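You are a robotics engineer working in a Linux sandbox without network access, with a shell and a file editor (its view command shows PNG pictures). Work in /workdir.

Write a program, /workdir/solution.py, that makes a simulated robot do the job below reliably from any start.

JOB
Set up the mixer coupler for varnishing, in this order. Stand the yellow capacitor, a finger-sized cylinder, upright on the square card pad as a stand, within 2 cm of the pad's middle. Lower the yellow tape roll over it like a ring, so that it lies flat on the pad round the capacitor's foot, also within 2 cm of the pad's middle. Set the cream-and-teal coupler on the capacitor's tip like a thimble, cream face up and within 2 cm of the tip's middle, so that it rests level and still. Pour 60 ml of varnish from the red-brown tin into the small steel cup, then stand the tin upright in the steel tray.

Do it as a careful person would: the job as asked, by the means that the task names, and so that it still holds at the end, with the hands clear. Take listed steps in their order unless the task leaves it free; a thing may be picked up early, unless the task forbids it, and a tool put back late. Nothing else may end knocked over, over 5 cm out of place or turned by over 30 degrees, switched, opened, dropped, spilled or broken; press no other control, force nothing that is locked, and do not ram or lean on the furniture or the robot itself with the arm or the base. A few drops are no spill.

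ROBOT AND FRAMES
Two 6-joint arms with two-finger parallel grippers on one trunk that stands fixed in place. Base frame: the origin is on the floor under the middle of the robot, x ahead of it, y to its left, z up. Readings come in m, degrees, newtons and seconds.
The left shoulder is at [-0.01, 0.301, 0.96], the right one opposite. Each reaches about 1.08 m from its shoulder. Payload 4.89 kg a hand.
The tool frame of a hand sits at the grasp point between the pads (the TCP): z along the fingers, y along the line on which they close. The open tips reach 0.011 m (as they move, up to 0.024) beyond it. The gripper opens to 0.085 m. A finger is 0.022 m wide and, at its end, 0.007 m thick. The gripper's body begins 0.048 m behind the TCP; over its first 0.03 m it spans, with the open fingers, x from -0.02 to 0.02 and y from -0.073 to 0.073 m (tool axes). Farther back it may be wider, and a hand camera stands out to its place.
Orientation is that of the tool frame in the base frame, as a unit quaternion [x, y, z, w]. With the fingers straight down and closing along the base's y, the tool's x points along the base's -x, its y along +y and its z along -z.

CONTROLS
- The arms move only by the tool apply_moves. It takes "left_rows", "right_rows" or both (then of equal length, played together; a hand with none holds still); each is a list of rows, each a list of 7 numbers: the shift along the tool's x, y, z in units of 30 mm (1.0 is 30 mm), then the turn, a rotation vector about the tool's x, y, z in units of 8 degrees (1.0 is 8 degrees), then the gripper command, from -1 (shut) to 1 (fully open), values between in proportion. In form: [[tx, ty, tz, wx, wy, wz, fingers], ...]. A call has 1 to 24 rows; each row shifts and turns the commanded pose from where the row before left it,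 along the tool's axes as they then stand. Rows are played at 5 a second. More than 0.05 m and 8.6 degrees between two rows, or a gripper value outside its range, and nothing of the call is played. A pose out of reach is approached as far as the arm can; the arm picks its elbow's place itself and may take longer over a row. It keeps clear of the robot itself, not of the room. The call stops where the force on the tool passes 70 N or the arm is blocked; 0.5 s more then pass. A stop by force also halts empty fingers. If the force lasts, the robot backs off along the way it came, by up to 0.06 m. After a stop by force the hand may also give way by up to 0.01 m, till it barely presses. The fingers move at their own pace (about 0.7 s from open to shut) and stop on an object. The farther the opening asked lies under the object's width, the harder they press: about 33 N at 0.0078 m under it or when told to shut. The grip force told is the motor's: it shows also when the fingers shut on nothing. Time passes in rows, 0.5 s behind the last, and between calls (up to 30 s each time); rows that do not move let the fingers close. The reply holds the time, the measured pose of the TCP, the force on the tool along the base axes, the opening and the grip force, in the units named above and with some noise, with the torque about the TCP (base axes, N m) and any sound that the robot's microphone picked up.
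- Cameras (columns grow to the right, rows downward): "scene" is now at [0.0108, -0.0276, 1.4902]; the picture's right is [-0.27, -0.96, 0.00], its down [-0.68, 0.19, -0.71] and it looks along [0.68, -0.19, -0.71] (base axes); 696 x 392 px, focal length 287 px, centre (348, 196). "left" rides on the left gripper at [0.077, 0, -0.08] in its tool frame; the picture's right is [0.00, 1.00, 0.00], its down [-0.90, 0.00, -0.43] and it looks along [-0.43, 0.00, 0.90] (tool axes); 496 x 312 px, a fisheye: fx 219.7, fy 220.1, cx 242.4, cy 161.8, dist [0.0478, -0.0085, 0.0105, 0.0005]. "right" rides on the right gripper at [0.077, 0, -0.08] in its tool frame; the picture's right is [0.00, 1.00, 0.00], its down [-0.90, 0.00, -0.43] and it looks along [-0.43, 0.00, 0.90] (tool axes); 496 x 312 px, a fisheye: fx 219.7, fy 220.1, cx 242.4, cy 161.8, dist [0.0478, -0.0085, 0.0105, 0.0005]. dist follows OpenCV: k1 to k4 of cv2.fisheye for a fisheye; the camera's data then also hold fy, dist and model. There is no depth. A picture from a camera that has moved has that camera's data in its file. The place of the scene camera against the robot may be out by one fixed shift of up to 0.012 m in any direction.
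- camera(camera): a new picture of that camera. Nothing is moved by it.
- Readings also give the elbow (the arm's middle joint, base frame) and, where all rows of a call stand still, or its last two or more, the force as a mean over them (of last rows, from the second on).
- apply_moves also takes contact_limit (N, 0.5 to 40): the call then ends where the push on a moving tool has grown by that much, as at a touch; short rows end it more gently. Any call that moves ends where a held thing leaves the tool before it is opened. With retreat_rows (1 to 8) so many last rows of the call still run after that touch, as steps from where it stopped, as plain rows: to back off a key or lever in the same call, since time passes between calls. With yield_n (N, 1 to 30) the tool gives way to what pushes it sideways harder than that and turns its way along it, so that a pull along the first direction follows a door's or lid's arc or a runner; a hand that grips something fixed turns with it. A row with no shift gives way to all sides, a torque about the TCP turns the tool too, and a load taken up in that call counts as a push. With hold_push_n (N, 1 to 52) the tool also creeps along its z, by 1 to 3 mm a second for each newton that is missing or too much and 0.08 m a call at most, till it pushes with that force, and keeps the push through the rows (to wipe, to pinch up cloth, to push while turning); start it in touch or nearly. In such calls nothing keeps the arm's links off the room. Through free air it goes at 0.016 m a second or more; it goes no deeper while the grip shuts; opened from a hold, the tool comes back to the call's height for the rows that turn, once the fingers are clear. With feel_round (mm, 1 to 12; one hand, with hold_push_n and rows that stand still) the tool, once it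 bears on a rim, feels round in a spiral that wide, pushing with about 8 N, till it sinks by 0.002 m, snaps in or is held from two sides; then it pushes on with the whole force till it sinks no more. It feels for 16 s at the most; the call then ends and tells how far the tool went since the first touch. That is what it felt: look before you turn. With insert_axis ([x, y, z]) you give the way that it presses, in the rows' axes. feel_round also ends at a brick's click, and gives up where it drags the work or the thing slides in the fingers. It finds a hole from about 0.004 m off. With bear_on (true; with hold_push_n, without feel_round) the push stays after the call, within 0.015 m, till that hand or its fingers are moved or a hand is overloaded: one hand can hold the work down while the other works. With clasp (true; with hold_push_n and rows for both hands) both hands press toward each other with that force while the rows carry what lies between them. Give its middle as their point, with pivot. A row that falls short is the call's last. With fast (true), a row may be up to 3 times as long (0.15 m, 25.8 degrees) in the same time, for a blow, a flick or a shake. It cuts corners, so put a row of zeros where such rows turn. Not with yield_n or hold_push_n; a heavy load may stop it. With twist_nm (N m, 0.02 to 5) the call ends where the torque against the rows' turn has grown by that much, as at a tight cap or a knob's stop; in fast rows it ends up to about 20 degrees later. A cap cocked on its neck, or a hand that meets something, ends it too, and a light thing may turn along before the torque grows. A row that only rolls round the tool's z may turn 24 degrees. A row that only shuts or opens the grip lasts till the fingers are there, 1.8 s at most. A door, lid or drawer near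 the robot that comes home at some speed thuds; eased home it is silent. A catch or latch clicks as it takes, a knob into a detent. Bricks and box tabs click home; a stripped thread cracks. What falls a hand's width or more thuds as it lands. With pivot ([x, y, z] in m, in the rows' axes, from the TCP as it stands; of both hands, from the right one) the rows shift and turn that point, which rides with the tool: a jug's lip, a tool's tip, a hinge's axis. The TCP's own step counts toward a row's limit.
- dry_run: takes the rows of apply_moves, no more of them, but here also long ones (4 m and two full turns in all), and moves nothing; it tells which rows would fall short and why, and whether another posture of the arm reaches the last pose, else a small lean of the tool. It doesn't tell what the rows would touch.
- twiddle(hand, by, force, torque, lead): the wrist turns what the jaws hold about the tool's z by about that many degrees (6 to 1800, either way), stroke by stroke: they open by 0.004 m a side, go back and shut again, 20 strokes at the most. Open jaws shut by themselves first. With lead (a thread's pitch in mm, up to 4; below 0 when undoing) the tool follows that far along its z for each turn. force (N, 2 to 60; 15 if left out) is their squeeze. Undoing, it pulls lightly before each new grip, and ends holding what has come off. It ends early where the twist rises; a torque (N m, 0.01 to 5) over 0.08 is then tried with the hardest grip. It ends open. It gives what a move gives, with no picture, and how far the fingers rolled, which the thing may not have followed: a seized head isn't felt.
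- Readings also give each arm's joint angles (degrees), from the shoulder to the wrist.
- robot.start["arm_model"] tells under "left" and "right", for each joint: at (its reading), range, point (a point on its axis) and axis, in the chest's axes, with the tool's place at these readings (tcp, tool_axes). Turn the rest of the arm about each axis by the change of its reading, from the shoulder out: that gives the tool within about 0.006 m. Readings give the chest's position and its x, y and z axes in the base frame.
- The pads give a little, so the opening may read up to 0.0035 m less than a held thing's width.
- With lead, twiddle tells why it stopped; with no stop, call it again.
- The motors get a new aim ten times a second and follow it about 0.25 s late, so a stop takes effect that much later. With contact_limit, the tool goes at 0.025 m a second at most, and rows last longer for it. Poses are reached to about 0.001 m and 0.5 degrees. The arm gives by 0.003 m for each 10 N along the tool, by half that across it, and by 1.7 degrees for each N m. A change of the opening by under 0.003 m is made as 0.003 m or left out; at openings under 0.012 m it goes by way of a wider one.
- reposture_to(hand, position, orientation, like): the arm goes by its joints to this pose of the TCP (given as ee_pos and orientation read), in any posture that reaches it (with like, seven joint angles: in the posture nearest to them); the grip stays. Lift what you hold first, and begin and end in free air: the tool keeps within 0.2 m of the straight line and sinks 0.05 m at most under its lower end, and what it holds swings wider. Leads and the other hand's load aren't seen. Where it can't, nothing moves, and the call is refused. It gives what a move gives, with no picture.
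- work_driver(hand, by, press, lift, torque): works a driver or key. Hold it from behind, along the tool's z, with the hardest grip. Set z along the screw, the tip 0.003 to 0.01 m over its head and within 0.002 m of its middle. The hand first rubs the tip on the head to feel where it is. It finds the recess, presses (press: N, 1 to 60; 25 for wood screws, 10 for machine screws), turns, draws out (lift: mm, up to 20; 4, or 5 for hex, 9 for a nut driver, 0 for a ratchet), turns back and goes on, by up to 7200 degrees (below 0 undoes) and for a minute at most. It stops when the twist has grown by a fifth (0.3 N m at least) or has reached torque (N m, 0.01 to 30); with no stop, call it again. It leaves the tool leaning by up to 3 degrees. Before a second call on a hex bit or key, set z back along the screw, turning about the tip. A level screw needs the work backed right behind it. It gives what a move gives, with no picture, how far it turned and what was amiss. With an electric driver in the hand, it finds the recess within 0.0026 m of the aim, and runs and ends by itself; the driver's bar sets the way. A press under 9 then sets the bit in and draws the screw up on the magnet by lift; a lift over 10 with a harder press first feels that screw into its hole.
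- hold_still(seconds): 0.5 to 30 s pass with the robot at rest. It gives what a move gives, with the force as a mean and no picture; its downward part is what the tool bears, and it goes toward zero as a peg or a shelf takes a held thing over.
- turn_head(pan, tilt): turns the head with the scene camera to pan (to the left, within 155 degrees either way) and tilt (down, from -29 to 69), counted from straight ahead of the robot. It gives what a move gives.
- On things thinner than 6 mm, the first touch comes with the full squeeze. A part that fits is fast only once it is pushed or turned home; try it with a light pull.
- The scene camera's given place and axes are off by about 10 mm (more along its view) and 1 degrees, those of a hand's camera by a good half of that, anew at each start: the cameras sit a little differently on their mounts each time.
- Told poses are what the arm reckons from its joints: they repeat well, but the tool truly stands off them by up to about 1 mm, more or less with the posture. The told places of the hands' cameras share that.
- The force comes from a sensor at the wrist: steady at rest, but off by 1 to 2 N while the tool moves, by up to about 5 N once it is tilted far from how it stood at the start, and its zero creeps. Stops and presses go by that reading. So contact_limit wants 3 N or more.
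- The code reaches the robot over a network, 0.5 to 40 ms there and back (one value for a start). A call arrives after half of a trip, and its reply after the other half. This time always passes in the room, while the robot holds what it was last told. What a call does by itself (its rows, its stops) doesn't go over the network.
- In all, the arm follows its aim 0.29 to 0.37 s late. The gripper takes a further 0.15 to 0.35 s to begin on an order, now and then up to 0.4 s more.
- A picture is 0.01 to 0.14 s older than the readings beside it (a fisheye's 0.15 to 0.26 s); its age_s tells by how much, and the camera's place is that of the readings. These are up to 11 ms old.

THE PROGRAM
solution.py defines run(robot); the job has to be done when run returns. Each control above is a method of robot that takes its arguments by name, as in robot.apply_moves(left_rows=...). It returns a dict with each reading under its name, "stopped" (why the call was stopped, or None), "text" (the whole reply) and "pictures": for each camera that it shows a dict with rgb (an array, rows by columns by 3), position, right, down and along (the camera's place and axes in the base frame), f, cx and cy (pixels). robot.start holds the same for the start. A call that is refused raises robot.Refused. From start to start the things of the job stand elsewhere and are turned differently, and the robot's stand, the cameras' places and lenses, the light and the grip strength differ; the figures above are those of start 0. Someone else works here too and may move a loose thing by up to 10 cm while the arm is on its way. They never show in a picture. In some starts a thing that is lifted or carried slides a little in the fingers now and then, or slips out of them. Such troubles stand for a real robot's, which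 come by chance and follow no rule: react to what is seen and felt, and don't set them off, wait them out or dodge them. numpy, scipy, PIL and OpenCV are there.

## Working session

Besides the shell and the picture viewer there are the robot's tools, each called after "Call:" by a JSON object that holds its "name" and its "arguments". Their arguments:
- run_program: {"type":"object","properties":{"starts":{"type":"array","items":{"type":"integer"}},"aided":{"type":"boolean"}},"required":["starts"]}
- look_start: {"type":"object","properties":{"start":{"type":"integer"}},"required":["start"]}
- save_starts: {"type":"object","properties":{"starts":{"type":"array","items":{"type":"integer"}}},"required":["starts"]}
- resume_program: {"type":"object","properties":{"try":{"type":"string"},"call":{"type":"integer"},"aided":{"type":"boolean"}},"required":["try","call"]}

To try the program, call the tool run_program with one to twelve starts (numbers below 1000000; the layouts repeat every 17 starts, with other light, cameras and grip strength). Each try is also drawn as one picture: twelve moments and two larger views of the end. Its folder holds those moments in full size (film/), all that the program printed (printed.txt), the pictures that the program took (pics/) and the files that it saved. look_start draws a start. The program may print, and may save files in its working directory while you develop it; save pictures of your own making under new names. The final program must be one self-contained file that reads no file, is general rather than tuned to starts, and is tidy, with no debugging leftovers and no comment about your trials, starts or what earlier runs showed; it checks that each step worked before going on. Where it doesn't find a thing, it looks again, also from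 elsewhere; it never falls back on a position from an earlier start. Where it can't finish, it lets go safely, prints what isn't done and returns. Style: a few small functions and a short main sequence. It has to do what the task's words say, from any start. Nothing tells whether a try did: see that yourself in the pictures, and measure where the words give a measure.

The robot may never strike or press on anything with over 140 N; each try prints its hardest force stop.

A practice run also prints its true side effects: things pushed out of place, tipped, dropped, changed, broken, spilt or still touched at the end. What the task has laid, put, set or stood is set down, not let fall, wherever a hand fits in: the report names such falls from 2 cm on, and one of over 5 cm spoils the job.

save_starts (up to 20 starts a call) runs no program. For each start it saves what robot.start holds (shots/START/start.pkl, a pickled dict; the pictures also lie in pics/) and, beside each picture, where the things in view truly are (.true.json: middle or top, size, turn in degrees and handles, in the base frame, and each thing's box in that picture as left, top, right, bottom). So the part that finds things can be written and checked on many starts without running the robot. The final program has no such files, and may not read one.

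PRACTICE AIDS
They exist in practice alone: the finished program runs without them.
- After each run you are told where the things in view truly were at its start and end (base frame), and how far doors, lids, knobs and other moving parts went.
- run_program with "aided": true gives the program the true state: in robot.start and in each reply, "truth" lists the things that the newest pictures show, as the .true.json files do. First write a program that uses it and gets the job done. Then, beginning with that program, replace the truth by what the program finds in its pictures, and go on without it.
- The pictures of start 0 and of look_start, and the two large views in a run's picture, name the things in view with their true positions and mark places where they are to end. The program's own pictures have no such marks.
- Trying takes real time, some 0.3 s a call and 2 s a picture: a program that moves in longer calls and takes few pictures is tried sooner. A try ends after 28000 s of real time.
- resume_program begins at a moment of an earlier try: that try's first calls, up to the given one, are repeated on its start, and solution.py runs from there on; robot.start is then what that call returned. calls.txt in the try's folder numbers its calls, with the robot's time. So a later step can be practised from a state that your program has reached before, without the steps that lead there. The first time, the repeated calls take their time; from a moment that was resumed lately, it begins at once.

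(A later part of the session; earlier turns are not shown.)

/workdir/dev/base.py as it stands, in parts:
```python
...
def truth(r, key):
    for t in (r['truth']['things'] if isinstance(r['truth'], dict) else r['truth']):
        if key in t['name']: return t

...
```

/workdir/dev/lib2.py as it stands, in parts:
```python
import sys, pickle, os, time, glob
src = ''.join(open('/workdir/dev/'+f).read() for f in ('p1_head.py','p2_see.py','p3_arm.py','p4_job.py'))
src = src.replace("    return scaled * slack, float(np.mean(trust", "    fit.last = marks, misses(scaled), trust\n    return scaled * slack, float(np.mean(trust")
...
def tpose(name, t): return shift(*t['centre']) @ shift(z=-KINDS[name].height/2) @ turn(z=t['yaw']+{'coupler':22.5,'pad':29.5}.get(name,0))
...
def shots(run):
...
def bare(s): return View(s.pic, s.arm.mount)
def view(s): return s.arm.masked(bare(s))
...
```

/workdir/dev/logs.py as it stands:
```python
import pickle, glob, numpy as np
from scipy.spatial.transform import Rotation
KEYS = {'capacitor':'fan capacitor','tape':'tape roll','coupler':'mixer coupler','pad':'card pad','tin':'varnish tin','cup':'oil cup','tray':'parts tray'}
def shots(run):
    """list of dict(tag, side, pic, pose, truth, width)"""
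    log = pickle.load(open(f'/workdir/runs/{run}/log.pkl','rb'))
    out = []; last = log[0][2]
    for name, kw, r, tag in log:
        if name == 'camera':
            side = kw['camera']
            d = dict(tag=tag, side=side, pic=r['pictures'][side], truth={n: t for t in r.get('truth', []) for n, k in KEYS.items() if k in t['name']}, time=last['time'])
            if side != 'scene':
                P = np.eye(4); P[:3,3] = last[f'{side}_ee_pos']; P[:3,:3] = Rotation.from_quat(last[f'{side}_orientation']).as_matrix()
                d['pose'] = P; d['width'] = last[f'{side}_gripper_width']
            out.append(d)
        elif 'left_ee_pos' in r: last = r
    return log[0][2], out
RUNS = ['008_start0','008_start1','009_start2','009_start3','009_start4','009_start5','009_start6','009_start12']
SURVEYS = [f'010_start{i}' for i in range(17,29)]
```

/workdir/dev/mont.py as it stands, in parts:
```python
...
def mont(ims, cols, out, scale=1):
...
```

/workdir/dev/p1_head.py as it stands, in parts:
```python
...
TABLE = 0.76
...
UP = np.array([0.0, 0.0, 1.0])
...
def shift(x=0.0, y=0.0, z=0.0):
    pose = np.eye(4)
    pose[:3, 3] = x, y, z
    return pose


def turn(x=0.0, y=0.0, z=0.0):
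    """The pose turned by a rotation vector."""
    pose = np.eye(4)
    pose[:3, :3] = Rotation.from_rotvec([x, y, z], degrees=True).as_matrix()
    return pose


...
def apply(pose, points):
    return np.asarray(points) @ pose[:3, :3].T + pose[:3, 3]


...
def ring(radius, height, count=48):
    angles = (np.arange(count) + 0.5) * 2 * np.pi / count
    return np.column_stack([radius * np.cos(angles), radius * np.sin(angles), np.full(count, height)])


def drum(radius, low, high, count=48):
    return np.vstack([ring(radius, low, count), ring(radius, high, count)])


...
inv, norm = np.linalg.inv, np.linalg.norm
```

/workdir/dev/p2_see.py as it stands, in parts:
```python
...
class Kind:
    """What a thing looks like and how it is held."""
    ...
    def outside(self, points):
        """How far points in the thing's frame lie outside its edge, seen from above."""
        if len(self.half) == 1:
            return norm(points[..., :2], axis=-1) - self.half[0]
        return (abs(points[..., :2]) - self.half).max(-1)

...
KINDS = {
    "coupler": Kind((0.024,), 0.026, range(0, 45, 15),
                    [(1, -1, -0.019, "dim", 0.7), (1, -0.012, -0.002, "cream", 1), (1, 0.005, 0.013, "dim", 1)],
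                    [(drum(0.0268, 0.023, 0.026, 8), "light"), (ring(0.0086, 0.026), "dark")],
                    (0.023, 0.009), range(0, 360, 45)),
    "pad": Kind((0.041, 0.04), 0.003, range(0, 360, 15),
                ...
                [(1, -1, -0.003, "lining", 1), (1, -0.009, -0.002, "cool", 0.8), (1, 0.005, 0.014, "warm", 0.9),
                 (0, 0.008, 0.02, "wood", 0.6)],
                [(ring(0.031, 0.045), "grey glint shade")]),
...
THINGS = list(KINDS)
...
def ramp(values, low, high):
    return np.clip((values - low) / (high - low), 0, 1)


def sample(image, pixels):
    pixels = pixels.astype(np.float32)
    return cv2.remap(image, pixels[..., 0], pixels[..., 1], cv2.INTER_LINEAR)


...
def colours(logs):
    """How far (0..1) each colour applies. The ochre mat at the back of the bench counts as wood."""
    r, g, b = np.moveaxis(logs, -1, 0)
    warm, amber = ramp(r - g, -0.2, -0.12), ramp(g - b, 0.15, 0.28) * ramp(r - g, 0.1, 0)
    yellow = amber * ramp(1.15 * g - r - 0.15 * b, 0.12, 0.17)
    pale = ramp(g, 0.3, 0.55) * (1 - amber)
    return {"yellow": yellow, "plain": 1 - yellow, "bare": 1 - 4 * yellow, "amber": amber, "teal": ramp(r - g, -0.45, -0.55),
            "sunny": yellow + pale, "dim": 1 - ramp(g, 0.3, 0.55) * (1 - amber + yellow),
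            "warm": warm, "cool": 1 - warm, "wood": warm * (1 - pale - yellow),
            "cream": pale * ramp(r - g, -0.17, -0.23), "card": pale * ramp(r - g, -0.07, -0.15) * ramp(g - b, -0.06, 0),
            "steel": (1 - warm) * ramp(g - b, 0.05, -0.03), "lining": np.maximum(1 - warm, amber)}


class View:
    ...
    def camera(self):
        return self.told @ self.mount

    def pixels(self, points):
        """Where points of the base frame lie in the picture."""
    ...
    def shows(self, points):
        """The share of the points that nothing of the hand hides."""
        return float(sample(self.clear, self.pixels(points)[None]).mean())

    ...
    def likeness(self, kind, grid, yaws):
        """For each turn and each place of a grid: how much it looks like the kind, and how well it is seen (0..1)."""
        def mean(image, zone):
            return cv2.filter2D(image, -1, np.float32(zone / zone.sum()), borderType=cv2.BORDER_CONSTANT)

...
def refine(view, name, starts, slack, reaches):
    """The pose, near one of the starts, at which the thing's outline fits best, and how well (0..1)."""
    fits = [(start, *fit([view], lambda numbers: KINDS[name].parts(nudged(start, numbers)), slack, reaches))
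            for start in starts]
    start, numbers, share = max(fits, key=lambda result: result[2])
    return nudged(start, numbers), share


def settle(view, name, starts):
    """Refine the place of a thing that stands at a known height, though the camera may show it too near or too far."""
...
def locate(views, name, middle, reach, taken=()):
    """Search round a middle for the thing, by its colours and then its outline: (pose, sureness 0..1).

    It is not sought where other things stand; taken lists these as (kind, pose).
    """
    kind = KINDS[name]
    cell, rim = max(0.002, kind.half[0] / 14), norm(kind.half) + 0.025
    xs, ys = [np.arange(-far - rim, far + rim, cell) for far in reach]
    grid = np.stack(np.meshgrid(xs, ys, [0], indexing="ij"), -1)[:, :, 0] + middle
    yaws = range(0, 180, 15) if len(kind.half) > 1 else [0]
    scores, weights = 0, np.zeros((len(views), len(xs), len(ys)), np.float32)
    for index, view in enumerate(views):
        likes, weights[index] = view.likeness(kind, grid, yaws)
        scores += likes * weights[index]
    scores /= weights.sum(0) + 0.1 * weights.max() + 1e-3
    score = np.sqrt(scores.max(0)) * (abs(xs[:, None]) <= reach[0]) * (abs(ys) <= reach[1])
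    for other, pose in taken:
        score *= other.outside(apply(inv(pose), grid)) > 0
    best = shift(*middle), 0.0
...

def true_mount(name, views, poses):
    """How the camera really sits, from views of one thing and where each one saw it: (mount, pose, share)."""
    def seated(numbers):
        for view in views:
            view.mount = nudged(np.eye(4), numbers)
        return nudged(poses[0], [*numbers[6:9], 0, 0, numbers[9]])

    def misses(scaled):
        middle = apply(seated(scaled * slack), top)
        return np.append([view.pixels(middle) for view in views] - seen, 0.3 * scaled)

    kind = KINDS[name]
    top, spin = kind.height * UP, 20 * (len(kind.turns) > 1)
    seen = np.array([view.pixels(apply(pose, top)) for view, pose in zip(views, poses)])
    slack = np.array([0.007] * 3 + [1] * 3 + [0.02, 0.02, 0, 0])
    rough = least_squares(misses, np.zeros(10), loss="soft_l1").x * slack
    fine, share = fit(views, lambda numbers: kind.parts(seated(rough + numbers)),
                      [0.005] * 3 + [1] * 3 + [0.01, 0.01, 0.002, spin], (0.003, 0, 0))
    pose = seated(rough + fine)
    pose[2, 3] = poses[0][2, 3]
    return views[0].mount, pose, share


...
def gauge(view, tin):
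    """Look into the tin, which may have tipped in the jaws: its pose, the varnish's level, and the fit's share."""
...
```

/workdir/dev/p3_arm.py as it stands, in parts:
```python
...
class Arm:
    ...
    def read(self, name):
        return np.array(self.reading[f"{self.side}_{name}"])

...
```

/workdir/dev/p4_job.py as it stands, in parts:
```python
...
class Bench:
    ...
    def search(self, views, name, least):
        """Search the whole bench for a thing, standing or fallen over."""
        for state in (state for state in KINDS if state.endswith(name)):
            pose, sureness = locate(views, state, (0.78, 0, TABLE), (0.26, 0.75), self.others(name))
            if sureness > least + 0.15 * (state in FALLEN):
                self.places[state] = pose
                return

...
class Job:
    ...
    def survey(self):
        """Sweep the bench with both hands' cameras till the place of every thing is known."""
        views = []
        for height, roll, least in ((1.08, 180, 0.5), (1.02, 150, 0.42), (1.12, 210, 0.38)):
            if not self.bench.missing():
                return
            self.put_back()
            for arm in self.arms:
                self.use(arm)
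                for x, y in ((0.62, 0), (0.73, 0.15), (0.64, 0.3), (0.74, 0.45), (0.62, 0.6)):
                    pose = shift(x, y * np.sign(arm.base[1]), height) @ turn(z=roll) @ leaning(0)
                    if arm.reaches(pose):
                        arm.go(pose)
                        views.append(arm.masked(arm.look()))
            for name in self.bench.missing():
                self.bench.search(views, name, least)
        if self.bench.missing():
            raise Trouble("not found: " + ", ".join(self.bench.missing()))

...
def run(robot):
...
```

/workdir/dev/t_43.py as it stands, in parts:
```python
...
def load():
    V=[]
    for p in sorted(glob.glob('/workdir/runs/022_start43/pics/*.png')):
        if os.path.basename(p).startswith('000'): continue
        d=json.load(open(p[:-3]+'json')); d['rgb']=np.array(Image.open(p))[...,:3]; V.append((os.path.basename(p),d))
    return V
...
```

```bash
cd /workdir/dev; cat > t_locate.py <<'E'
from lib2 import *
from multiprocessing import Pool
import re
def one(run):
    S=[s for s in shots(run).values() if s.tag.startswith('survey')][:10]
    V=[view(s) for s in S]; T={}
    for s in S: T.update(s.truth)
    txt=open(f'/workdir/runs/{run}/out.txt').read()
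    line = run[4:].ljust(8); t0=time.time(); taken=[]
    for n in THINGS:
        p, sc = locate(V, n, (.78,0,TABLE), (.26,.75), taken)
        t = tpose(n,T[n])
        q, sc2 = locate(V, n, (.78,0,TABLE), (.26,.75), taken+[(Kind(tuple(h+.01 for h in KINDS[n].half),0,0,0,0),t)])
        if n!='pad': taken.append((KINDS[n], p))
        old=re.search(f'locate {n} \\d+ (\\S+)',txt).group(1)
        line += f" | {n[:3]} {1000*norm((p-t)[:2,3]):2.0f} {float(old):.2f}>{sc:.2f}/{sc2:.2f}"
    return line
cv2.setNumThreads(1)
with Pool(2) as p:
    for l in p.imap(one, sys.argv[1:]): print(l, flush=True)
E
python t_locate.py 021_start{29..40} 022_start{41,42,44,45,46,47,48,49,50,52,53} 023_start43
```

```text
start29  | cou  6 0.70>0.70/0.14 | pad  8 0.78>0.78/0.00 | tra  7 0.94>0.94/0.30 | tap 14 0.40>0.48/0.12 | cap 12 0.77>0.80/0.22 | tin 11 0.63>0.63/0.21 | cup  8 0.77>0.77/0.38
start30  | cou  3 0.84>0.84/0.14 | pad  8 0.86>0.86/0.11 | tra  7 0.96>0.96/0.30 | tap  7 0.77>0.76/0.11 | cap  4 0.76>0.78/0.24 | tin  4 0.82>0.82/0.23 | cup  5 0.81>0.81/0.43
start31  | cou  4 0.82>0.82/0.14 | pad  6 0.87>0.87/0.12 | tra  3 0.74>0.74/0.23 | tap 11 0.63>0.63/0.09 | cap  4 0.82>0.79/0.23 | tin  2 0.78>0.78/0.25 | cup  2 0.81>0.81/0.40
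start32  | cou  5 0.92>0.92/0.26 | pad  4 0.93>0.93/0.11 | tra  4 0.73>0.73/0.32 | tap  6 0.82>0.83/0.10 | cap  7 0.88>0.81/0.29 | tin  2 0.91>0.91/0.34 | cup  2 0.90>0.90/0.51
start33  | cou  3 0.81>0.86/0.23 | pad  3 0.88>0.88/0.12 | tra  3 0.95>0.95/0.28 | tap  6 0.61>0.63/0.06 | cap  4 0.84>0.87/0.26 | tin  5 0.81>0.81/0.23 | cup  6 0.76>0.76/0.44
start34  | cou  4 0.74>0.79/0.12 | pad  1 0.88>0.88/0.11 | tra  5 0.93>0.93/0.29 | tap  3 0.71>0.72/0.11 | cap  3 0.81>0.84/0.34 | tin  2 0.80>0.80/0.24 | cup  2 0.79>0.79/0.48
start35  | cou  8 0.74>0.74/0.00 | pad  9 0.84>0.84/0.10 | tra 12 0.85>0.85/0.30 | tap 10 0.78>0.77/0.06 | cap  8 0.81>0.82/0.14 | tin  8 0.86>0.86/0.27 | cup 12 0.79>0.79/0.56
start36  | cou  2 0.84>0.84/0.00 | pad 14 0.81>0.81/0.13 | tra  9 0.94>0.94/0.30 | tap  2 0.69>0.71/0.11 | cap  3 0.74>0.79/0.15 | tin 13 0.67>0.67/0.22 | cup 14 0.81>0.81/0.47
start37  | cou 12 0.80>0.81/0.00 | pad 10 0.88>0.88/0.17 | tra 14 0.78>0.78/0.31 | tap  9 0.68>0.63/0.09 | cap  3 0.82>0.77/0.16 | tin 11 0.92>0.92/0.27 | cup 11 0.89>0.89/0.34
start38  | cou  6 0.93>0.93/0.15 | pad  6 0.78>0.78/0.10 | tra  1 0.70>0.70/0.22 | tap  6 0.89>0.89/0.11 | cap  5 0.88>0.92/0.21 | tin  4 0.77>0.77/0.30 | cup  2 0.80>0.80/0.48
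start39  | cou 13 0.76>0.79/0.13 | pad 17 0.77>0.77/0.17 | tra  4 0.86>0.86/0.28 | tap 17 0.69>0.69/0.10 | cap 14 0.85>0.91/0.55 | tin  2 0.72>0.72/0.21 | cup  3 0.73>0.73/0.50
start40  | cou  1 0.96>0.96/0.38 | pad  1 0.96>0.96/0.12 | tra 10 0.93>0.93/0.34 | tap  2 0.98>0.98/0.12 | cap  1 0.89>0.84/0.23 | tin  2 0.86>0.86/0.26 | cup  4 0.92>0.91/0.50
start41  | cou  8 0.93>0.93/0.19 | pad  9 0.84>0.84/0.11 | tra  3 0.96>0.96/0.29 | tap  9 0.71>0.71/0.10 | cap  9 0.82>0.85/0.23 | tin  7 0.58>0.58/0.25 | cup  8 0.75>0.75/0.38
start42  | cou  2 0.94>0.94/0.16 | pad  3 0.89>0.89/0.13 | tra  6 0.95>0.95/0.30 | tap  4 0.67>0.66/0.14 | cap  1 0.81>0.83/0.16 | tin  5 0.88>0.88/0.28 | cup  7 0.89>0.89/0.46
start44  | cou  4 0.90>0.93/0.16 | pad  4 0.90>0.90/0.12 | tra  4 0.77>0.77/0.30 | tap  5 0.84>0.83/0.10 | cap  4 0.87>0.90/0.26 | tin  4 0.59>0.59/0.27 | cup  4 0.73>0.73/0.49
start45  | cou  3 0.96>0.96/0.20 | pad  4 0.91>0.91/0.13 | tra  8 0.90>0.90/0.28 | tap  3 0.86>0.83/0.15 | cap  3 0.85>0.87/0.25 | tin  4 0.88>0.88/0.25 | cup  3 0.87>0.87/0.46
start46  | cou  1 0.82>0.82/0.14 | pad 10 0.75>0.75/0.00 | tra  8 0.91>0.91/0.29 | tap 19 0.36>0.43/0.08 | cap 10 0.67>0.60/0.18 | tin 10 0.67>0.67/0.23 | cup  8 0.76>0.76/0.37
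start47  | cou  2 0.92>0.92/0.13 | pad  2 0.90>0.90/0.10 | tra  1 0.97>0.97/0.28 | tap  3 0.85>0.83/0.13 | cap  2 0.87>0.88/0.24 | tin  3 0.90>0.90/0.27 | cup  7 0.93>0.93/0.46
start48  | cou  4 0.86>0.86/0.15 | pad  2 0.91>0.91/0.11 | tra  9 0.74>0.74/0.22 | tap  6 0.66>0.67/0.05 | cap  5 0.88>0.83/0.19 | tin  3 0.77>0.77/0.29 | cup  1 0.83>0.83/0.49
start49  | cou  8 0.92>0.92/0.52 | pad  6 0.93>0.93/0.11 | tra  8 0.81>0.81/0.40 | tap  9 0.71>0.72/0.12 | cap  8 0.86>0.82/0.30 | tin  5 0.92>0.92/0.19 | cup  5 0.90>0.90/0.45
start50  | cou  3 0.72>0.73/0.00 | pad  4 0.77>0.77/0.09 | tra  9 0.94>0.94/0.29 | tap  8 0.61>0.61/0.15 | cap  9 0.78>0.76/0.29 | tin 10 0.69>0.69/0.23 | cup  8 0.44>0.44/0.34
start52  | cou  3 0.96>0.96/0.14 | pad  3 0.93>0.93/0.12 | tra  5 0.94>0.94/0.29 | tap  5 0.91>0.89/0.12 | cap  5 0.87>0.89/0.21 | tin  5 0.90>0.90/0.24 | cup  5 0.76>0.76/0.41
start53  | cou  2 0.89>0.92/0.14 | pad  3 0.91>0.91/0.12 | tra  5 0.96>0.96/0.28 | tap  2 0.73>0.74/0.09 | cap  2 0.83>0.81/0.16 | tin  3 0.61>0.61/0.27 | cup  2 0.91>0.91/0.42
start43  | cou  3 0.96>0.96/0.40 | pad  1 0.91>0.91/0.11 | tra  3 0.95>0.95/0.33 | tap  2 0.91>0.91/0.12 | cap  2 0.89>0.94/0.24 | tin  3 0.89>0.89/0.19 | cup  3 0.77>0.77/0.45
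```

```bash
cd /workdir/dev; cat > t_fc.py <<'E'
from lib2 import *
ims=[]
for run,true in [('021_start35',0),('021_start32',0),('021_start39',0),('022_start44',0),('022_start50',1),('022_start50',0)]:
    S=[s for s in shots(run).values() if s.tag.startswith('survey')][:10]
    V=[view(s) for s in S]; T={}
    for s in S: T.update(s.truth)
    taken=[(KINDS[o],tpose(o,T[o])) for o in THINGS if o not in ('pad','cup')]+[(Kind((.041,),0,0,0,0),tpose('cup',T['cup']))]*(not true)
    p,sc=locate(V,'cup',(.78,0,TABLE),(.26,.75),taken); print(run,round(sc,2),np.round(p[:2,3],2),'true',np.round(T['cup']['centre'][:2],2),'tray',np.round(T['tray']['centre'][:2],2))
    c=p[:3,3]+.03*UP; V=[v for v in V if v.shows(apply(p,drum(.03,0,.045)))>.6]; V.sort(key=lambda v:norm(v.camera[:2,3]-c[:2]))
    col=[]
    for v in V[:2]:
        q=np.int32(v.pixels(c)); h=45; print('   share',round(settle(v,'cup',[p])[1],2))
        im=v.picture['rgb'].copy()
        for x in v.pixels(apply(p,ring(.031,.045,16))): cv2.circle(im,tuple(np.int32(x.round())),0,(255,0,0),-1)
        col.append(cv2.resize(cv2.copyMakeBorder(im,h,h,h,h,0)[q[1]:q[1]+2*h,q[0]:q[0]+2*h],None,fx=3,fy=3))
    ims.append(np.vstack(col))
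mont(ims,6,'/workdir/pics/tip.png')
E
python t_fc.py; grep "locate cup" ../runs/022_start50/out.txt
```

```text
021_start35 0.56 [ 1.02 -0.29] true [0.92 0.18] tray [0.8 0.5]
   share 0.45
   share 0.93
021_start32 0.51 [ 0.92 -0.29] true [0.72 0.17] tray [0.8  0.56]
   share 0.95
   share 0.49
021_start39 0.5 [ 1.04 -0.17] true [0.64 0.13] tray [0.69 0.37]
   share 0.56
   share 0.8
022_start44 0.49 [ 0.96 -0.29] true [0.62 0.06] tray [0.68 0.48]
   share 0.93
   share 0.44
022_start50 0.44 [0.85 0.06] true [0.85 0.05] tray [0.82 0.34]
   share 0.98
   share 0.28
022_start50 0.34 [ 1.   -0.23] true [0.85 0.05] tray [0.82 0.34]
   share 0.95
   share 0.66
 22    28 locate cup 10 0.44 err [6, 6, -1] tilt 0
 44    74 locate cup 20 0.65 err [6, 6, -1] tilt 0
188   305 locate cup 1 0.74 err [1, 2, -1] tilt 0
```

View /workdir/pics/tip.png

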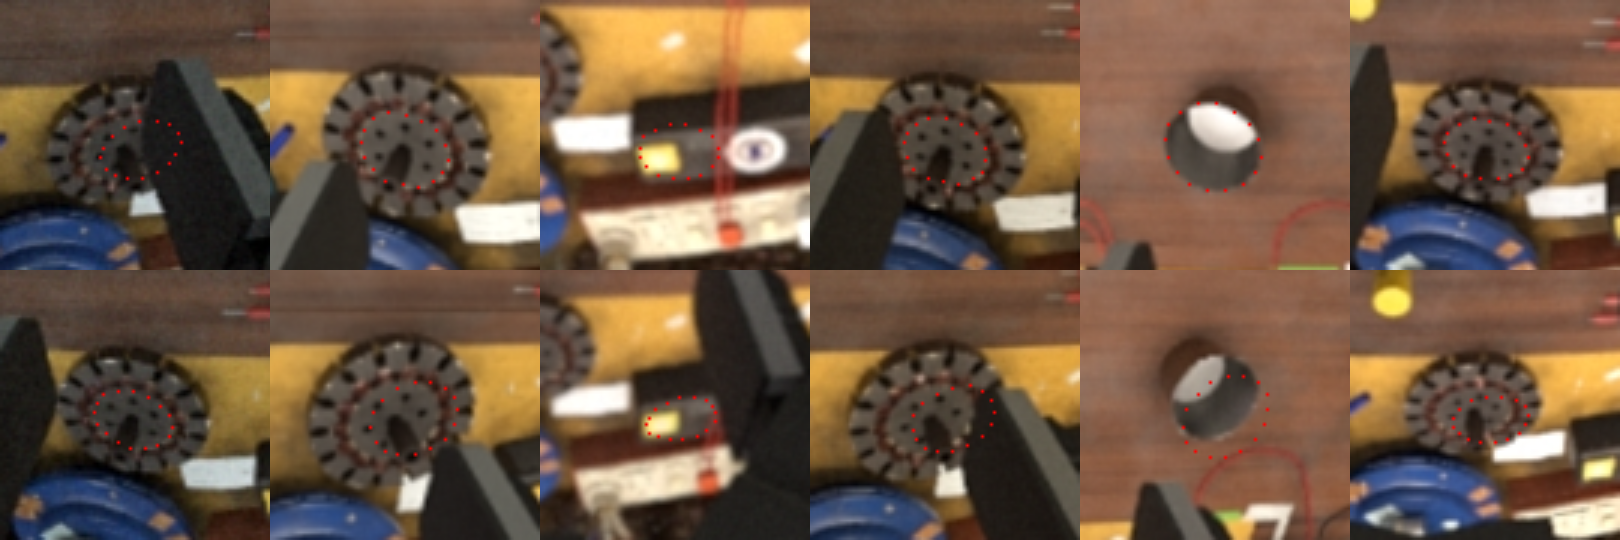

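```bash
cd /workdir/dev; python - <<'E'
s=open('p2_see.py').read()
a=s.index("    scores, weights = 0, np.zeros"); b=s.index("def true_mount")
s=s[:a]+'''    scores, (likes, weights) = 0, np.zeros((2, len(views), len(xs), len(ys)), np.float32)
    for index, view in enumerate(views):
        like, weights[index] = view.likeness(kind, grid, yaws)
        scores, likes[index] = scores + like * weights[index], like.max(0)
    score = np.sqrt(scores.max(0) / (weights.sum(0) + 0.1 * weights.max() + 1e-3))
    score *= (abs(xs[:, None]) <= reach[0]) * (abs(ys) <= reach[1])
    for other, pose in taken:
        score *= other.outside(apply(inv(pose), grid)) > 0
    best = shift(*middle), 0.0
    for _ in range(10):
        peak = top_of(score)
        away = norm(grid - grid[peak], axis=-1)
        if score[peak] > max(best[1], 0.3):
            fits, yaw = [], yaws[scores.argmax(0)[peak]]
            for index in np.argsort(-weights[:, peak[0], peak[1]])[:2]:
                start = shift(*grid[top_of((likes[index] + 0.01) * ramp(away, 0.03, 0))])
                fits.append(settle(views[index], name, [start @ turn(z=yaw + more) for more in kind.turns]))
            pose = max(fits, key=lambda result: result[1])[0]
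            best = max(best, (pose, score[peak] * np.mean([share for _, share in fits])), key=lambda result: result[1])
        score *= away > kind.half[0] + 0.01
    return best


'''+s[b:]
s=s.replace('''def sample(image, pixels):''','''def top_of(values):
    return np.unravel_index(values.argmax(), values.shape)


def sample(image, pixels):''')
s=s.replace('''(0, 0.008, 0.02, "wood", 0.6)],''','''(0, 0.008, 0.02, "wood", 0.6), (0, -1, -0.004, "sunny", 0.2)],''')
open('p2_see.py','w').write(s)
E
python t_locate.py 021_start{29..40} 022_start{41,42,44,45,46,47,48,49,50,52,53} 023_start43
```

```text
start29  | cou  6 0.70>0.70/0.14 | pad  8 0.78>0.78/0.00 | tra  7 0.94>0.94/0.30 | tap 14 0.40>0.48/0.13 | cap 12 0.77>0.80/0.22 | tin 11 0.63>0.63/0.21 | cup  8 0.77>0.72/0.26
start30  | cou  3 0.84>0.84/0.14 | pad  8 0.86>0.86/0.12 | tra  7 0.96>0.96/0.30 | tap  7 0.77>0.76/0.10 | cap  4 0.76>0.78/0.24 | tin  4 0.82>0.82/0.22 | cup  5 0.81>0.67/0.30
start31  | cou  4 0.82>0.82/0.14 | pad  6 0.87>0.87/0.13 | tra  3 0.74>0.74/0.23 | tap 11 0.63>0.63/0.09 | cap  4 0.82>0.79/0.23 | tin  2 0.78>0.78/0.24 | cup  2 0.81>0.76/0.25
start32  | cou  5 0.92>0.92/0.37 | pad  4 0.93>0.93/0.12 | tra  4 0.73>0.73/0.32 | tap  6 0.82>0.83/0.10 | cap  7 0.88>0.81/0.29 | tin  2 0.91>0.91/0.33 | cup  2 0.90>0.85/0.25
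start33  | cou  3 0.81>0.86/0.23 | pad  3 0.88>0.88/0.13 | tra  3 0.95>0.95/0.28 | tap  6 0.61>0.63/0.05 | cap  4 0.84>0.87/0.36 | tin  5 0.81>0.81/0.23 | cup  6 0.76>0.56/0.32
start34  | cou  4 0.74>0.79/0.11 | pad  1 0.88>0.88/0.12 | tra  5 0.93>0.93/0.29 | tap  3 0.71>0.72/0.11 | cap  3 0.81>0.84/0.34 | tin  2 0.80>0.80/0.25 | cup  2 0.79>0.72/0.41
start35  | cou  8 0.74>0.74/0.00 | pad  9 0.84>0.84/0.11 | tra 12 0.85>0.85/0.30 | tap 10 0.78>0.77/0.07 | cap  8 0.81>0.82/0.14 | tin  8 0.86>0.86/0.25 | cup 296 0.79>0.41/0.41
start36  | cou  2 0.84>0.84/0.00 | pad 14 0.81>0.81/0.15 | tra  9 0.94>0.94/0.30 | tap  2 0.69>0.71/0.11 | cap  3 0.74>0.79/0.44 | tin 13 0.67>0.67/0.22 | cup 14 0.81>0.79/0.40
start37  | cou 12 0.80>0.81/0.00 | pad 10 0.88>0.88/0.17 | tra 14 0.78>0.78/0.31 | tap  9 0.68>0.63/0.08 | cap  3 0.82>0.77/0.17 | tin 11 0.92>0.92/0.27 | cup 11 0.89>0.54/0.28
start38  | cou  6 0.93>0.93/0.16 | pad  6 0.78>0.78/0.10 | tra  1 0.70>0.70/0.22 | tap  6 0.89>0.89/0.11 | cap  5 0.88>0.92/0.21 | tin  4 0.77>0.77/0.30 | cup  2 0.80>0.65/0.25
start39  | cou 13 0.76>0.79/0.13 | pad 17 0.77>0.77/0.18 | tra  4 0.86>0.86/0.28 | tap 17 0.69>0.69/0.11 | cap 14 0.85>0.91/0.55 | tin  2 0.72>0.72/0.20 | cup  3 0.73>0.69/0.38
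start40  | cou  1 0.96>0.96/0.38 | pad  1 0.96>0.96/0.13 | tra 10 0.93>0.93/0.34 | tap  2 0.98>0.98/0.11 | cap  1 0.89>0.84/0.23 | tin  2 0.86>0.86/0.25 | cup  4 0.92>0.82/0.37
start41  | cou  8 0.93>0.93/0.19 | pad  9 0.84>0.84/0.13 | tra  3 0.96>0.96/0.29 | tap  9 0.71>0.71/0.10 | cap  9 0.82>0.85/0.23 | tin  8 0.58>0.66/0.24 | cup  8 0.75>0.65/0.29
start42  | cou  2 0.94>0.94/0.16 | pad  3 0.89>0.89/0.14 | tra  6 0.95>0.95/0.30 | tap  4 0.67>0.66/0.12 | cap  1 0.81>0.83/0.16 | tin  5 0.88>0.88/0.28 | cup  7 0.89>0.83/0.33
start44  | cou  4 0.90>0.93/0.16 | pad  4 0.90>0.90/0.13 | tra  4 0.77>0.77/0.30 | tap  5 0.84>0.83/0.12 | cap  4 0.87>0.90/0.26 | tin  4 0.59>0.59/0.27 | cup  4 0.73>0.69/0.31
start45  | cou  3 0.96>0.96/0.20 | pad  4 0.91>0.91/0.15 | tra  8 0.90>0.90/0.28 | tap  3 0.86>0.83/0.15 | cap  3 0.85>0.87/0.25 | tin  4 0.88>0.88/0.26 | cup  3 0.87>0.82/0.26
start46  | cou  1 0.82>0.82/0.14 | pad 10 0.75>0.75/0.00 | tra  8 0.91>0.91/0.29 | tap 18 0.36>0.40/0.21 | cap 10 0.67>0.60/0.35 | tin 10 0.67>0.67/0.23 | cup  8 0.76>0.71/0.26
start47  | cou  2 0.92>0.92/0.12 | pad  2 0.90>0.90/0.11 | tra  1 0.97>0.97/0.28 | tap  3 0.85>0.83/0.13 | cap  2 0.87>0.88/0.24 | tin  3 0.90>0.90/0.27 | cup  1 0.93>0.78/0.30
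start48  | cou  4 0.86>0.86/0.16 | pad  2 0.91>0.91/0.13 | tra  9 0.74>0.74/0.22 | tap  6 0.66>0.67/0.09 | cap  5 0.88>0.83/0.17 | tin  3 0.77>0.77/0.29 | cup  1 0.83>0.72/0.37
start49  | cou  8 0.92>0.92/0.52 | pad  6 0.93>0.93/0.13 | tra  8 0.81>0.81/0.40 | tap  9 0.71>0.72/0.13 | cap  8 0.86>0.82/0.30 | tin  5 0.92>0.92/0.21 | cup  5 0.90>0.85/0.40
start50  | cou  3 0.72>0.73/0.00 | pad  4 0.77>0.77/0.11 | tra  9 0.94>0.94/0.29 | tap  8 0.61>0.61/0.11 | cap  9 0.78>0.76/0.30 | tin 10 0.69>0.69/0.21 | cup  8 0.44>0.49/0.35
start52  | cou  3 0.96>0.96/0.13 | pad  3 0.93>0.93/0.14 | tra  5 0.94>0.94/0.29 | tap  5 0.91>0.89/0.12 | cap  5 0.87>0.89/0.21 | tin  5 0.90>0.90/0.24 | cup 286 0.76>0.36/0.36
start53  | cou  2 0.89>0.92/0.14 | pad  3 0.91>0.91/0.13 | tra  5 0.96>0.96/0.28 | tap  2 0.73>0.74/0.09 | cap  2 0.83>0.81/0.36 | tin  3 0.61>0.61/0.25 | cup  2 0.91>0.86/0.34
start43  | cou  3 0.96>0.96/0.40 | pad  1 0.91>0.91/0.13 | tra  3 0.95>0.95/0.33 | tap  2 0.91>0.91/0.12 | cap  2 0.89>0.94/0.25 | tin  3 0.89>0.89/0.23 | cup  3 0.77>0.72/0.25
```

```bash
cd /workdir/dev; sed -i 's/, (0, -1, -0.004, "sunny", 0.2)\],/],/' p2_see.py; cat > t_fc2.py <<'E'
from lib2 import *
for run in ['021_start35','021_start32','021_start39','022_start44','022_start50','021_start34','021_start38','022_start48']:
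    S=[s for s in shots(run).values() if s.tag.startswith('survey')][:10]
    V=[view(s) for s in S]; T={}
    for s in S: T.update(s.truth)
    for true in (1,0):
        taken=[(KINDS[o],tpose(o,T[o])) for o in THINGS if o not in ('pad','cup')]+[(Kind((.041,),0,0,0,0),tpose('cup',T['cup']))]*(not true)
        p,sc=locate(V,'cup',(.78,0,TABLE),(.26,.75),taken)
        c=p[:3,3]; W=sorted([v for v in V if v.shows(apply(p,drum(.04,0,.045)))>.8],key=lambda v:norm(v.camera[:2,3]-c[:2]))[:3]
        out=''
        for rr,h in ((.04,.045),(.045,0)):
            L=np.vstack([sample(v.logs,v.pixels(apply(p,ring(rr,h)))[None])[0] for v in W])
            out+=' | r-g %s g %s'%(np.round(np.percentile(L[:,0]-L[:,1],[15,50,85]),2),np.round(np.percentile(L[:,1],[15,50,85]),2))
        print(run[9:],true,round(sc,2),np.round(c[:2],2),out)
E
python t_fc2.py
```

```text
35 1 0.79 [0.91 0.18]  | r-g [-0.07  0.    0.04] g [-0.53 -0.17  0.04] | r-g [-0.26 -0.02  0.02] g [-0.35 -0.12 -0.02]
35 0 0.56 [ 1.02 -0.29]  | r-g [-0.18 -0.09 -0.02] g [-0.63 -0.34 -0.08] | r-g [-0.21 -0.09 -0.01] g [-0.65 -0.3  -0.11]
32 1 0.9 [0.72 0.17]  | r-g [-0.07 -0.02  0.02] g [-0.35 -0.08  0.05] | r-g [-0.25 -0.07 -0.02] g [-0.29 -0.09  0.05]
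32 0 0.51 [ 0.92 -0.29]  | r-g [-0.16 -0.09  0.03] g [-0.59 -0.32 -0.13] | r-g [-0.19 -0.08 -0.  ] g [-0.73 -0.31 -0.04]
39 1 0.73 [0.64 0.14]  | r-g [-0.1  -0.03  0.01] g [-0.22 -0.01  0.08] | r-g [-0.25 -0.05 -0.01] g [-0.26 -0.02  0.1 ]
39 0 0.49 [ 1.04 -0.17]  | r-g [-0.16 -0.08  0.23] g [-0.88 -0.52  0.09] | r-g [-0.22 -0.09  0.03] g [-0.77  0.04  0.43]
44 1 0.73 [0.62 0.06]  | r-g [-0.14 -0.04  0.  ] g [-0.09  0.04  0.1 ] | r-g [-0.23 -0.07 -0.03] g [-0.05  0.05  0.14]
44 0 0.49 [ 0.96 -0.29]  | r-g [-0.18 -0.08 -0.01] g [-0.56 -0.29 -0.05] | r-g [-0.2  -0.07 -0.01] g [-0.62 -0.26 -0.06]
50 1 0.66 [0.85 0.06]  | r-g [-0.16 -0.01  0.05] g [-0.23 -0.05  0.11] | r-g [-0.2  -0.03  0.01] g [-0.25 -0.1   0.  ]
50 0 0.39 [ 1.   -0.23]  | r-g [-0.19 -0.1  -0.06] g [-0.49 -0.25  0.3 ] | r-g [-0.19 -0.05 -0.01] g [-0.46 -0.21 -0.04]
34 1 0.79 [ 0.63 -0.29]  | r-g [-0.19 -0.09 -0.03] g [-0.38 -0.05  0.24] | r-g [-0.26 -0.12 -0.07] g [-0.3  -0.08  0.17]
34 0 0.59 [ 0.85 -0.51]  | r-g [-0.11 -0.05 -0.01] g [-0.18 -0.08  0.03] | r-g [-0.27 -0.05 -0.01] g [-0.14  0.03  0.84]
38 1 0.8 [0.8  0.18]  | r-g [-0.07 -0.03  0.03] g [-0.39 -0.09  0.03] | r-g [-0.25 -0.06  0.  ] g [-0.34 -0.1   0.04]
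38 0 0.48 [ 0.96 -0.25]  | r-g [-0.2  -0.08 -0.01] g [-0.56 -0.28  0.02] | r-g [-0.2  -0.06 -0.01] g [-0.46 -0.23 -0.04]
48 1 0.83 [0.82 0.2 ]  | r-g [-0.03  0.01  0.05] g [-0.43 -0.07  0.07] | r-g [-0.24 -0.04  0.  ] g [-0.34 -0.13  0.03]
48 0 0.49 [ 1.01 -0.29]  | r-g [-0.17 -0.08 -0.02] g [-0.51 -0.31 -0.1 ] | r-g [-0.2  -0.07 -0.01] g [-0.49 -0.27 -0.09]
```

```bash
cd /workdir/dev; sed -i 's/"wood": warm \* (1 - pale - yellow),/"wood": warm * (1 - pale - yellow) * ramp(g, -0.4, -0.2),/' p2_see.py; sed -i 's/((1.08, 180, 0.5), (1.02, 150, 0.42), (1.12, 210, 0.38))/((1.08, 180, 0.6), (1.02, 150, 0.5), (1.12, 210, 0.38))/' p4_job.py; python t_locate.py 021_start{29..40} 022_start{41,42,44,45,46,47,48,49,50,52,53} 023_start43 | cut -d'|' -f1,3,8
cat > t_sag.py <<'E'
from lib2 import *
from multiprocessing import Pool
def one(run):
    out=[]; prev=None
    for s in shots(run).values():
        a=s.arm
        if not a.held or a.held not in THINGS or 'measure' in s.tag: continue
        v=bare(s); t=s.truth[a.held]; R=[]
        for sag in np.arange(0,.037,.004):
            p,sh=refine(v,a.held,[shift(z=-sag)@a.pose@a.seat],(0.003, 0.001, 0.003, 0, 0, 0), (0.003, 0.0015, 0))
            R.append((sh,1000*(apply(p,KINDS[a.held].height/2*UP)-t['centre'])[2],p))
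        near=max(R[:3],key=lambda r:r[0]); far=max(R[3:],key=lambda r:r[0]); best=max(R,key=lambda r:r[0])
        g=gauge(v,best[2])[2] if a.held=='tin' else 0
        out.append((run,s.i,a.held,near[0],near[1],far[0],far[1],g,t['tilt']))
    return out
cv2.setNumThreads(1)
with Pool(2) as p: R=sum(p.map(one,sys.argv[1:]),[])
pickle.dump(R,open('/tmp/sag.pkl','wb'))
for n in ('capacitor','tape','coupler','tin'):
    A=np.array([r[3:] for r in R if r[2]==n and abs(r[4])<4]); print(n,len(A),'near',np.round(np.percentile(A[:,0],[0,2,10,50]),2),'far wrong',np.round(np.percentile(A[abs(A[:,3])>4,2],[50,90,100]),2),'gauge',np.round(np.percentile(A[:,4],[0,2,10,50]),2))
for r in R:
    if abs(r[4])>=4 or r[3]<.55 or (r[5]>r[3] and abs(r[6])>3): print(r[:3],np.round(r[3:],2))
E
python t_sag.py 021_start{29..40} 022_start{41,42,44,45,46,47,48,49,50,52,53} 023_start43
```

```text
start29  | pad  8 0.78>0.78/0.00 | cup  8 0.77>0.76/0.30
start30  | pad  8 0.86>0.86/0.12 | cup  5 0.81>0.81/0.37
start31  | pad  6 0.87>0.87/0.13 | cup  2 0.81>0.80/0.27
start32  | pad  4 0.93>0.93/0.12 | cup  2 0.90>0.90/0.42
start33  | pad  3 0.88>0.88/0.13 | cup  6 0.76>0.76/0.45
start34  | pad  1 0.88>0.88/0.12 | cup  2 0.79>0.75/0.44
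start35  | pad  9 0.84>0.83/0.11 | cup 12 0.79>0.79/0.41
start36  | pad 14 0.81>0.81/0.15 | cup 14 0.81>0.81/0.41
start37  | pad 10 0.88>0.88/0.17 | cup 11 0.89>0.88/0.42
start38  | pad  6 0.78>0.78/0.10 | cup  2 0.80>0.80/0.45
start39  | pad 17 0.77>0.77/0.18 | cup  3 0.73>0.73/0.44
start40  | pad  1 0.96>0.96/0.13 | cup  4 0.92>0.88/0.30
start41  | pad  9 0.84>0.84/0.13 | cup  8 0.75>0.75/0.32
start42  | pad  3 0.89>0.89/0.14 | cup  7 0.89>0.89/0.35
start44  | pad  4 0.90>0.89/0.13 | cup  4 0.73>0.72/0.42
start45  | pad  4 0.91>0.91/0.15 | cup  3 0.87>0.87/0.47
start46  | pad 10 0.75>0.75/0.00 | cup  8 0.76>0.77/0.26
start47  | pad  2 0.90>0.90/0.11 | cup  7 0.93>0.93/0.40
start48  | pad  2 0.91>0.91/0.13 | cup  1 0.83>0.83/0.37
start49  | pad  6 0.93>0.93/0.13 | cup  5 0.90>0.90/0.47
start50  | pad  4 0.77>0.76/0.11 | cup  8 0.44>0.66/0.40
start52  | pad  3 0.93>0.93/0.14 | cup  5 0.76>0.76/0.41
start53  | pad  3 0.91>0.91/0.13 | cup  2 0.91>0.91/0.40
start43  | pad  1 0.91>0.91/0.13 | cup  3 0.77>0.77/0.35
capacitor 75 near [0.65 0.74 0.83 0.95] far wrong [0.6  0.66 0.66] gauge [0. 0. 0. 0.]
tape 72 near [0.95 0.96 0.98 1.  ] far wrong [0.43 0.45 0.45] gauge [0. 0. 0. 0.]Traceback (most recent call last):
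  File "/workdir/dev/t_sag.py", line 20, in <module>
    A=np.array([r[3:] for r in R if r[2]==n and abs(r[4])<4]); print(n,len(A),'near',np.round(np.percentile(A[:,0],[0,2,10,50]),2),'far wrong',np.round(np.percentile(A[abs(A[:,3])>4,2],[50,90,100]),2),'gauge',np.round(np.percentile(A[:,4],[0,2,10,50]),2))
                                                                                                                                                        ~~~~~~~~~~~~~^^^^^^^^^^^^^^^^^^^^^^^^^^^^^^^^
    return _quantile_unchecked(
        a, q, axis, out, overwrite_input, method, keepdims, weights)
    return _ureduce(a,
                    func=_quantile_ureduce_func,
    ...<5 lines>...
                    overwrite_input=overwrite_input,
                    method=method)
    r = func(a, **kwargs)
    result = _quantile(arr,
                       quantiles=q,
    ...<2 lines>...
                       out=out,
                       weights=wgt)
    slices_having_nans = np.isnan(arr[-1, ...])
                                  ~~~^^^^^^^^^
IndexError: index -1 is out of bounds for axis 0 with size 0
```

```bash
cd /workdir/dev; python - <<'E'
import pickle,numpy as np
R=pickle.load(open('/tmp/sag.pkl','rb'))
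for n in ('coupler','tin'):
    A=np.array([r[3:] for r in R if r[2]==n and abs(r[4])<4]); print(n,len(A),'near',np.round(np.percentile(A[:,0],[0,2,10,50]),2),'far',np.round(np.percentile(A[:,2],[50,90,100]),2),'gauge',np.round(np.percentile(A[:,4],[0,2,10,50]),2))
for r in R:
    if abs(r[4])>=4 or r[3]<.55 or (r[5]>r[3] and abs(r[6])>3): print(r[:3],np.round(r[3:],2))
E
```

```text
coupler 71 near [0.81 0.82 0.84 0.88] far [0.88 0.88 0.97] gauge [0. 0. 0. 0.]
tin 185 near [0.59 0.62 0.68 0.89] far [0.72 0.92 0.96] gauge [0.59 0.69 0.78 0.88]
('021_start29', 167, 'tin') [  0.78  -0.66   0.81 -38.85   0.84   0.  ]
('021_start29', 169, 'tin') [  0.71  -1.7    0.86 -39.71   0.81   2.  ]
('021_start29', 171, 'tin') [  0.79  -0.88   0.79 -38.86   0.76   1.  ]
('021_start29', 173, 'tin') [  0.78  -1.18   0.8  -38.99   0.8    0.  ]
('021_start30', 82, 'tape') [0.99 3.02 0.99 3.02 0.   0.  ]
('021_start31', 158, 'tin') [  0.85   1.62   0.93 -38.18   0.79   3.  ]
('021_start31', 160, 'tin') [  0.9    0.88   0.95 -38.95   0.86   0.  ]
('021_start31', 162, 'tin') [  0.91   1.44   0.93 -38.29   0.88   1.  ]
('021_start31', 164, 'tin') [  0.92   1.82   0.92 -37.89   0.85   1.  ]
('021_start34', 150, 'tin') [  0.87  -1.24   0.91 -40.1    0.81   0.  ]
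('021_start34', 152, 'tin') [  0.83  -0.84   0.92 -39.75   0.87   1.  ]
('021_start34', 154, 'tin') [  0.87  -1.     0.94 -39.73   0.83   4.  ]
('021_start34', 156, 'tin') [  0.85  -1.5    0.93 -40.38   0.82   3.  ]
('021_start38', 214, 'tin') [  0.94   1.54   0.96 -36.5    0.92   1.  ]
('021_start38', 216, 'tin') [  0.93   1.59   0.96 -36.79   0.93   1.  ]
('021_start39', 148, 'tin') [  0.81   0.07   0.85 -43.76   0.82   0.  ]
('021_start39', 150, 'tin') [  0.73  -0.21   0.84 -44.15   0.84   0.  ]
('022_start41', 180, 'tin') [  0.93  -1.16   0.93 -37.72   0.9    0.  ]
('022_start44', 173, 'tin') [  0.86   0.85   0.87 -38.32   0.78   0.  ]
('022_start44', 175, 'tin') [  0.82   0.65   0.83 -38.46   0.92   1.  ]
('022_start45', 164, 'tin') [  0.86   2.05   0.91 -39.47   0.88   1.  ]
('022_start46', 103, 'capacitor') [ 0.69 -7.3   0.67 -7.08  0.    7.  ]
('022_start46', 105, 'capacitor') [ 0.67 -7.78  0.67 -8.48  0.    7.  ]
('022_start46', 261, 'coupler') [ 0.97 -3.76  0.97 -3.83  0.    7.  ]
('022_start46', 263, 'coupler') [ 0.91 -3.65  0.91 -3.59  0.    7.  ]
('022_start46', 265, 'coupler') [ 0.88 -4.94  0.88 -4.93  0.    7.  ]
('022_start46', 298, 'tin') [  0.74  -1.64   0.78 -47.33   0.89   1.  ]
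('022_start46', 300, 'tin') [  0.75  -2.41   0.8  -48.59   0.87   0.  ]
('022_start46', 363, 'tin') [ 0.66 -5.05  0.6  -4.95  0.72  1.  ]
('022_start47', 111, 'coupler') [0.89 3.12 0.89 3.13 0.   0.  ]
('022_start47', 164, 'tin') [  0.85   1.88   0.87 -39.9    0.92   0.  ]
('022_start50', 238, 'tin') [  0.85   1.83   0.89 -46.64   0.9    1.  ]
('022_start52', 163, 'tin') [  0.83   2.08   0.85 -40.97   0.89   0.  ]
('023_start43', 213, 'tin') [ 0.34 24.79  0.85 -2.73  0.92  0.  ]
('023_start43', 215, 'tin') [ 0.42 28.88  0.85 -1.92  0.89  0.  ]
('023_start43', 217, 'tin') [ 0.4  25.21  0.76 -2.04  0.85  0.  ]
('023_start43', 236, 'tin') [ 0.28 25.34  0.84 -1.37  0.91  4.  ]
('023_start43', 238, 'tin') [ 0.33 25.11  0.84 -1.61  0.87  3.  ]
('023_start43', 240, 'tin') [ 0.41 24.51  0.85 -1.82  0.82  3.  ]
('023_start43', 244, 'tin') [ 0.32 25.5   0.84 -1.43  0.88  0.  ]
('023_start43', 246, 'tin') [ 0.32 24.82  0.85 -2.16  0.82  0.  ]
('023_start43', 251, 'tin') [ 0.36 32.02  0.85 -1.41  0.88  0.  ]
('023_start43', 253, 'tin') [ 0.4  25.05  0.84 -2.48  0.87  0.  ]
('023_start43', 255, 'tin') [ 0.49 24.67  0.74 -2.03  0.79  0.  ]
('023_start43', 274, 'tin') [ 0.34 28.78  0.86 -1.54  0.88  1.  ]
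('023_start43', 276, 'tin') [ 0.38 27.19  0.84 -1.87  0.91  1.  ]
('023_start43', 278, 'tin') [ 0.36 25.27  0.81 -2.4   0.86  1.  ]
('023_start43', 337, 'tin') [  0.82  -0.78   0.87 -43.32   0.84   1.  ]
('023_start43', 339, 'tin') [  0.88  -1.11   0.88 -43.64   0.87   1.  ]
```

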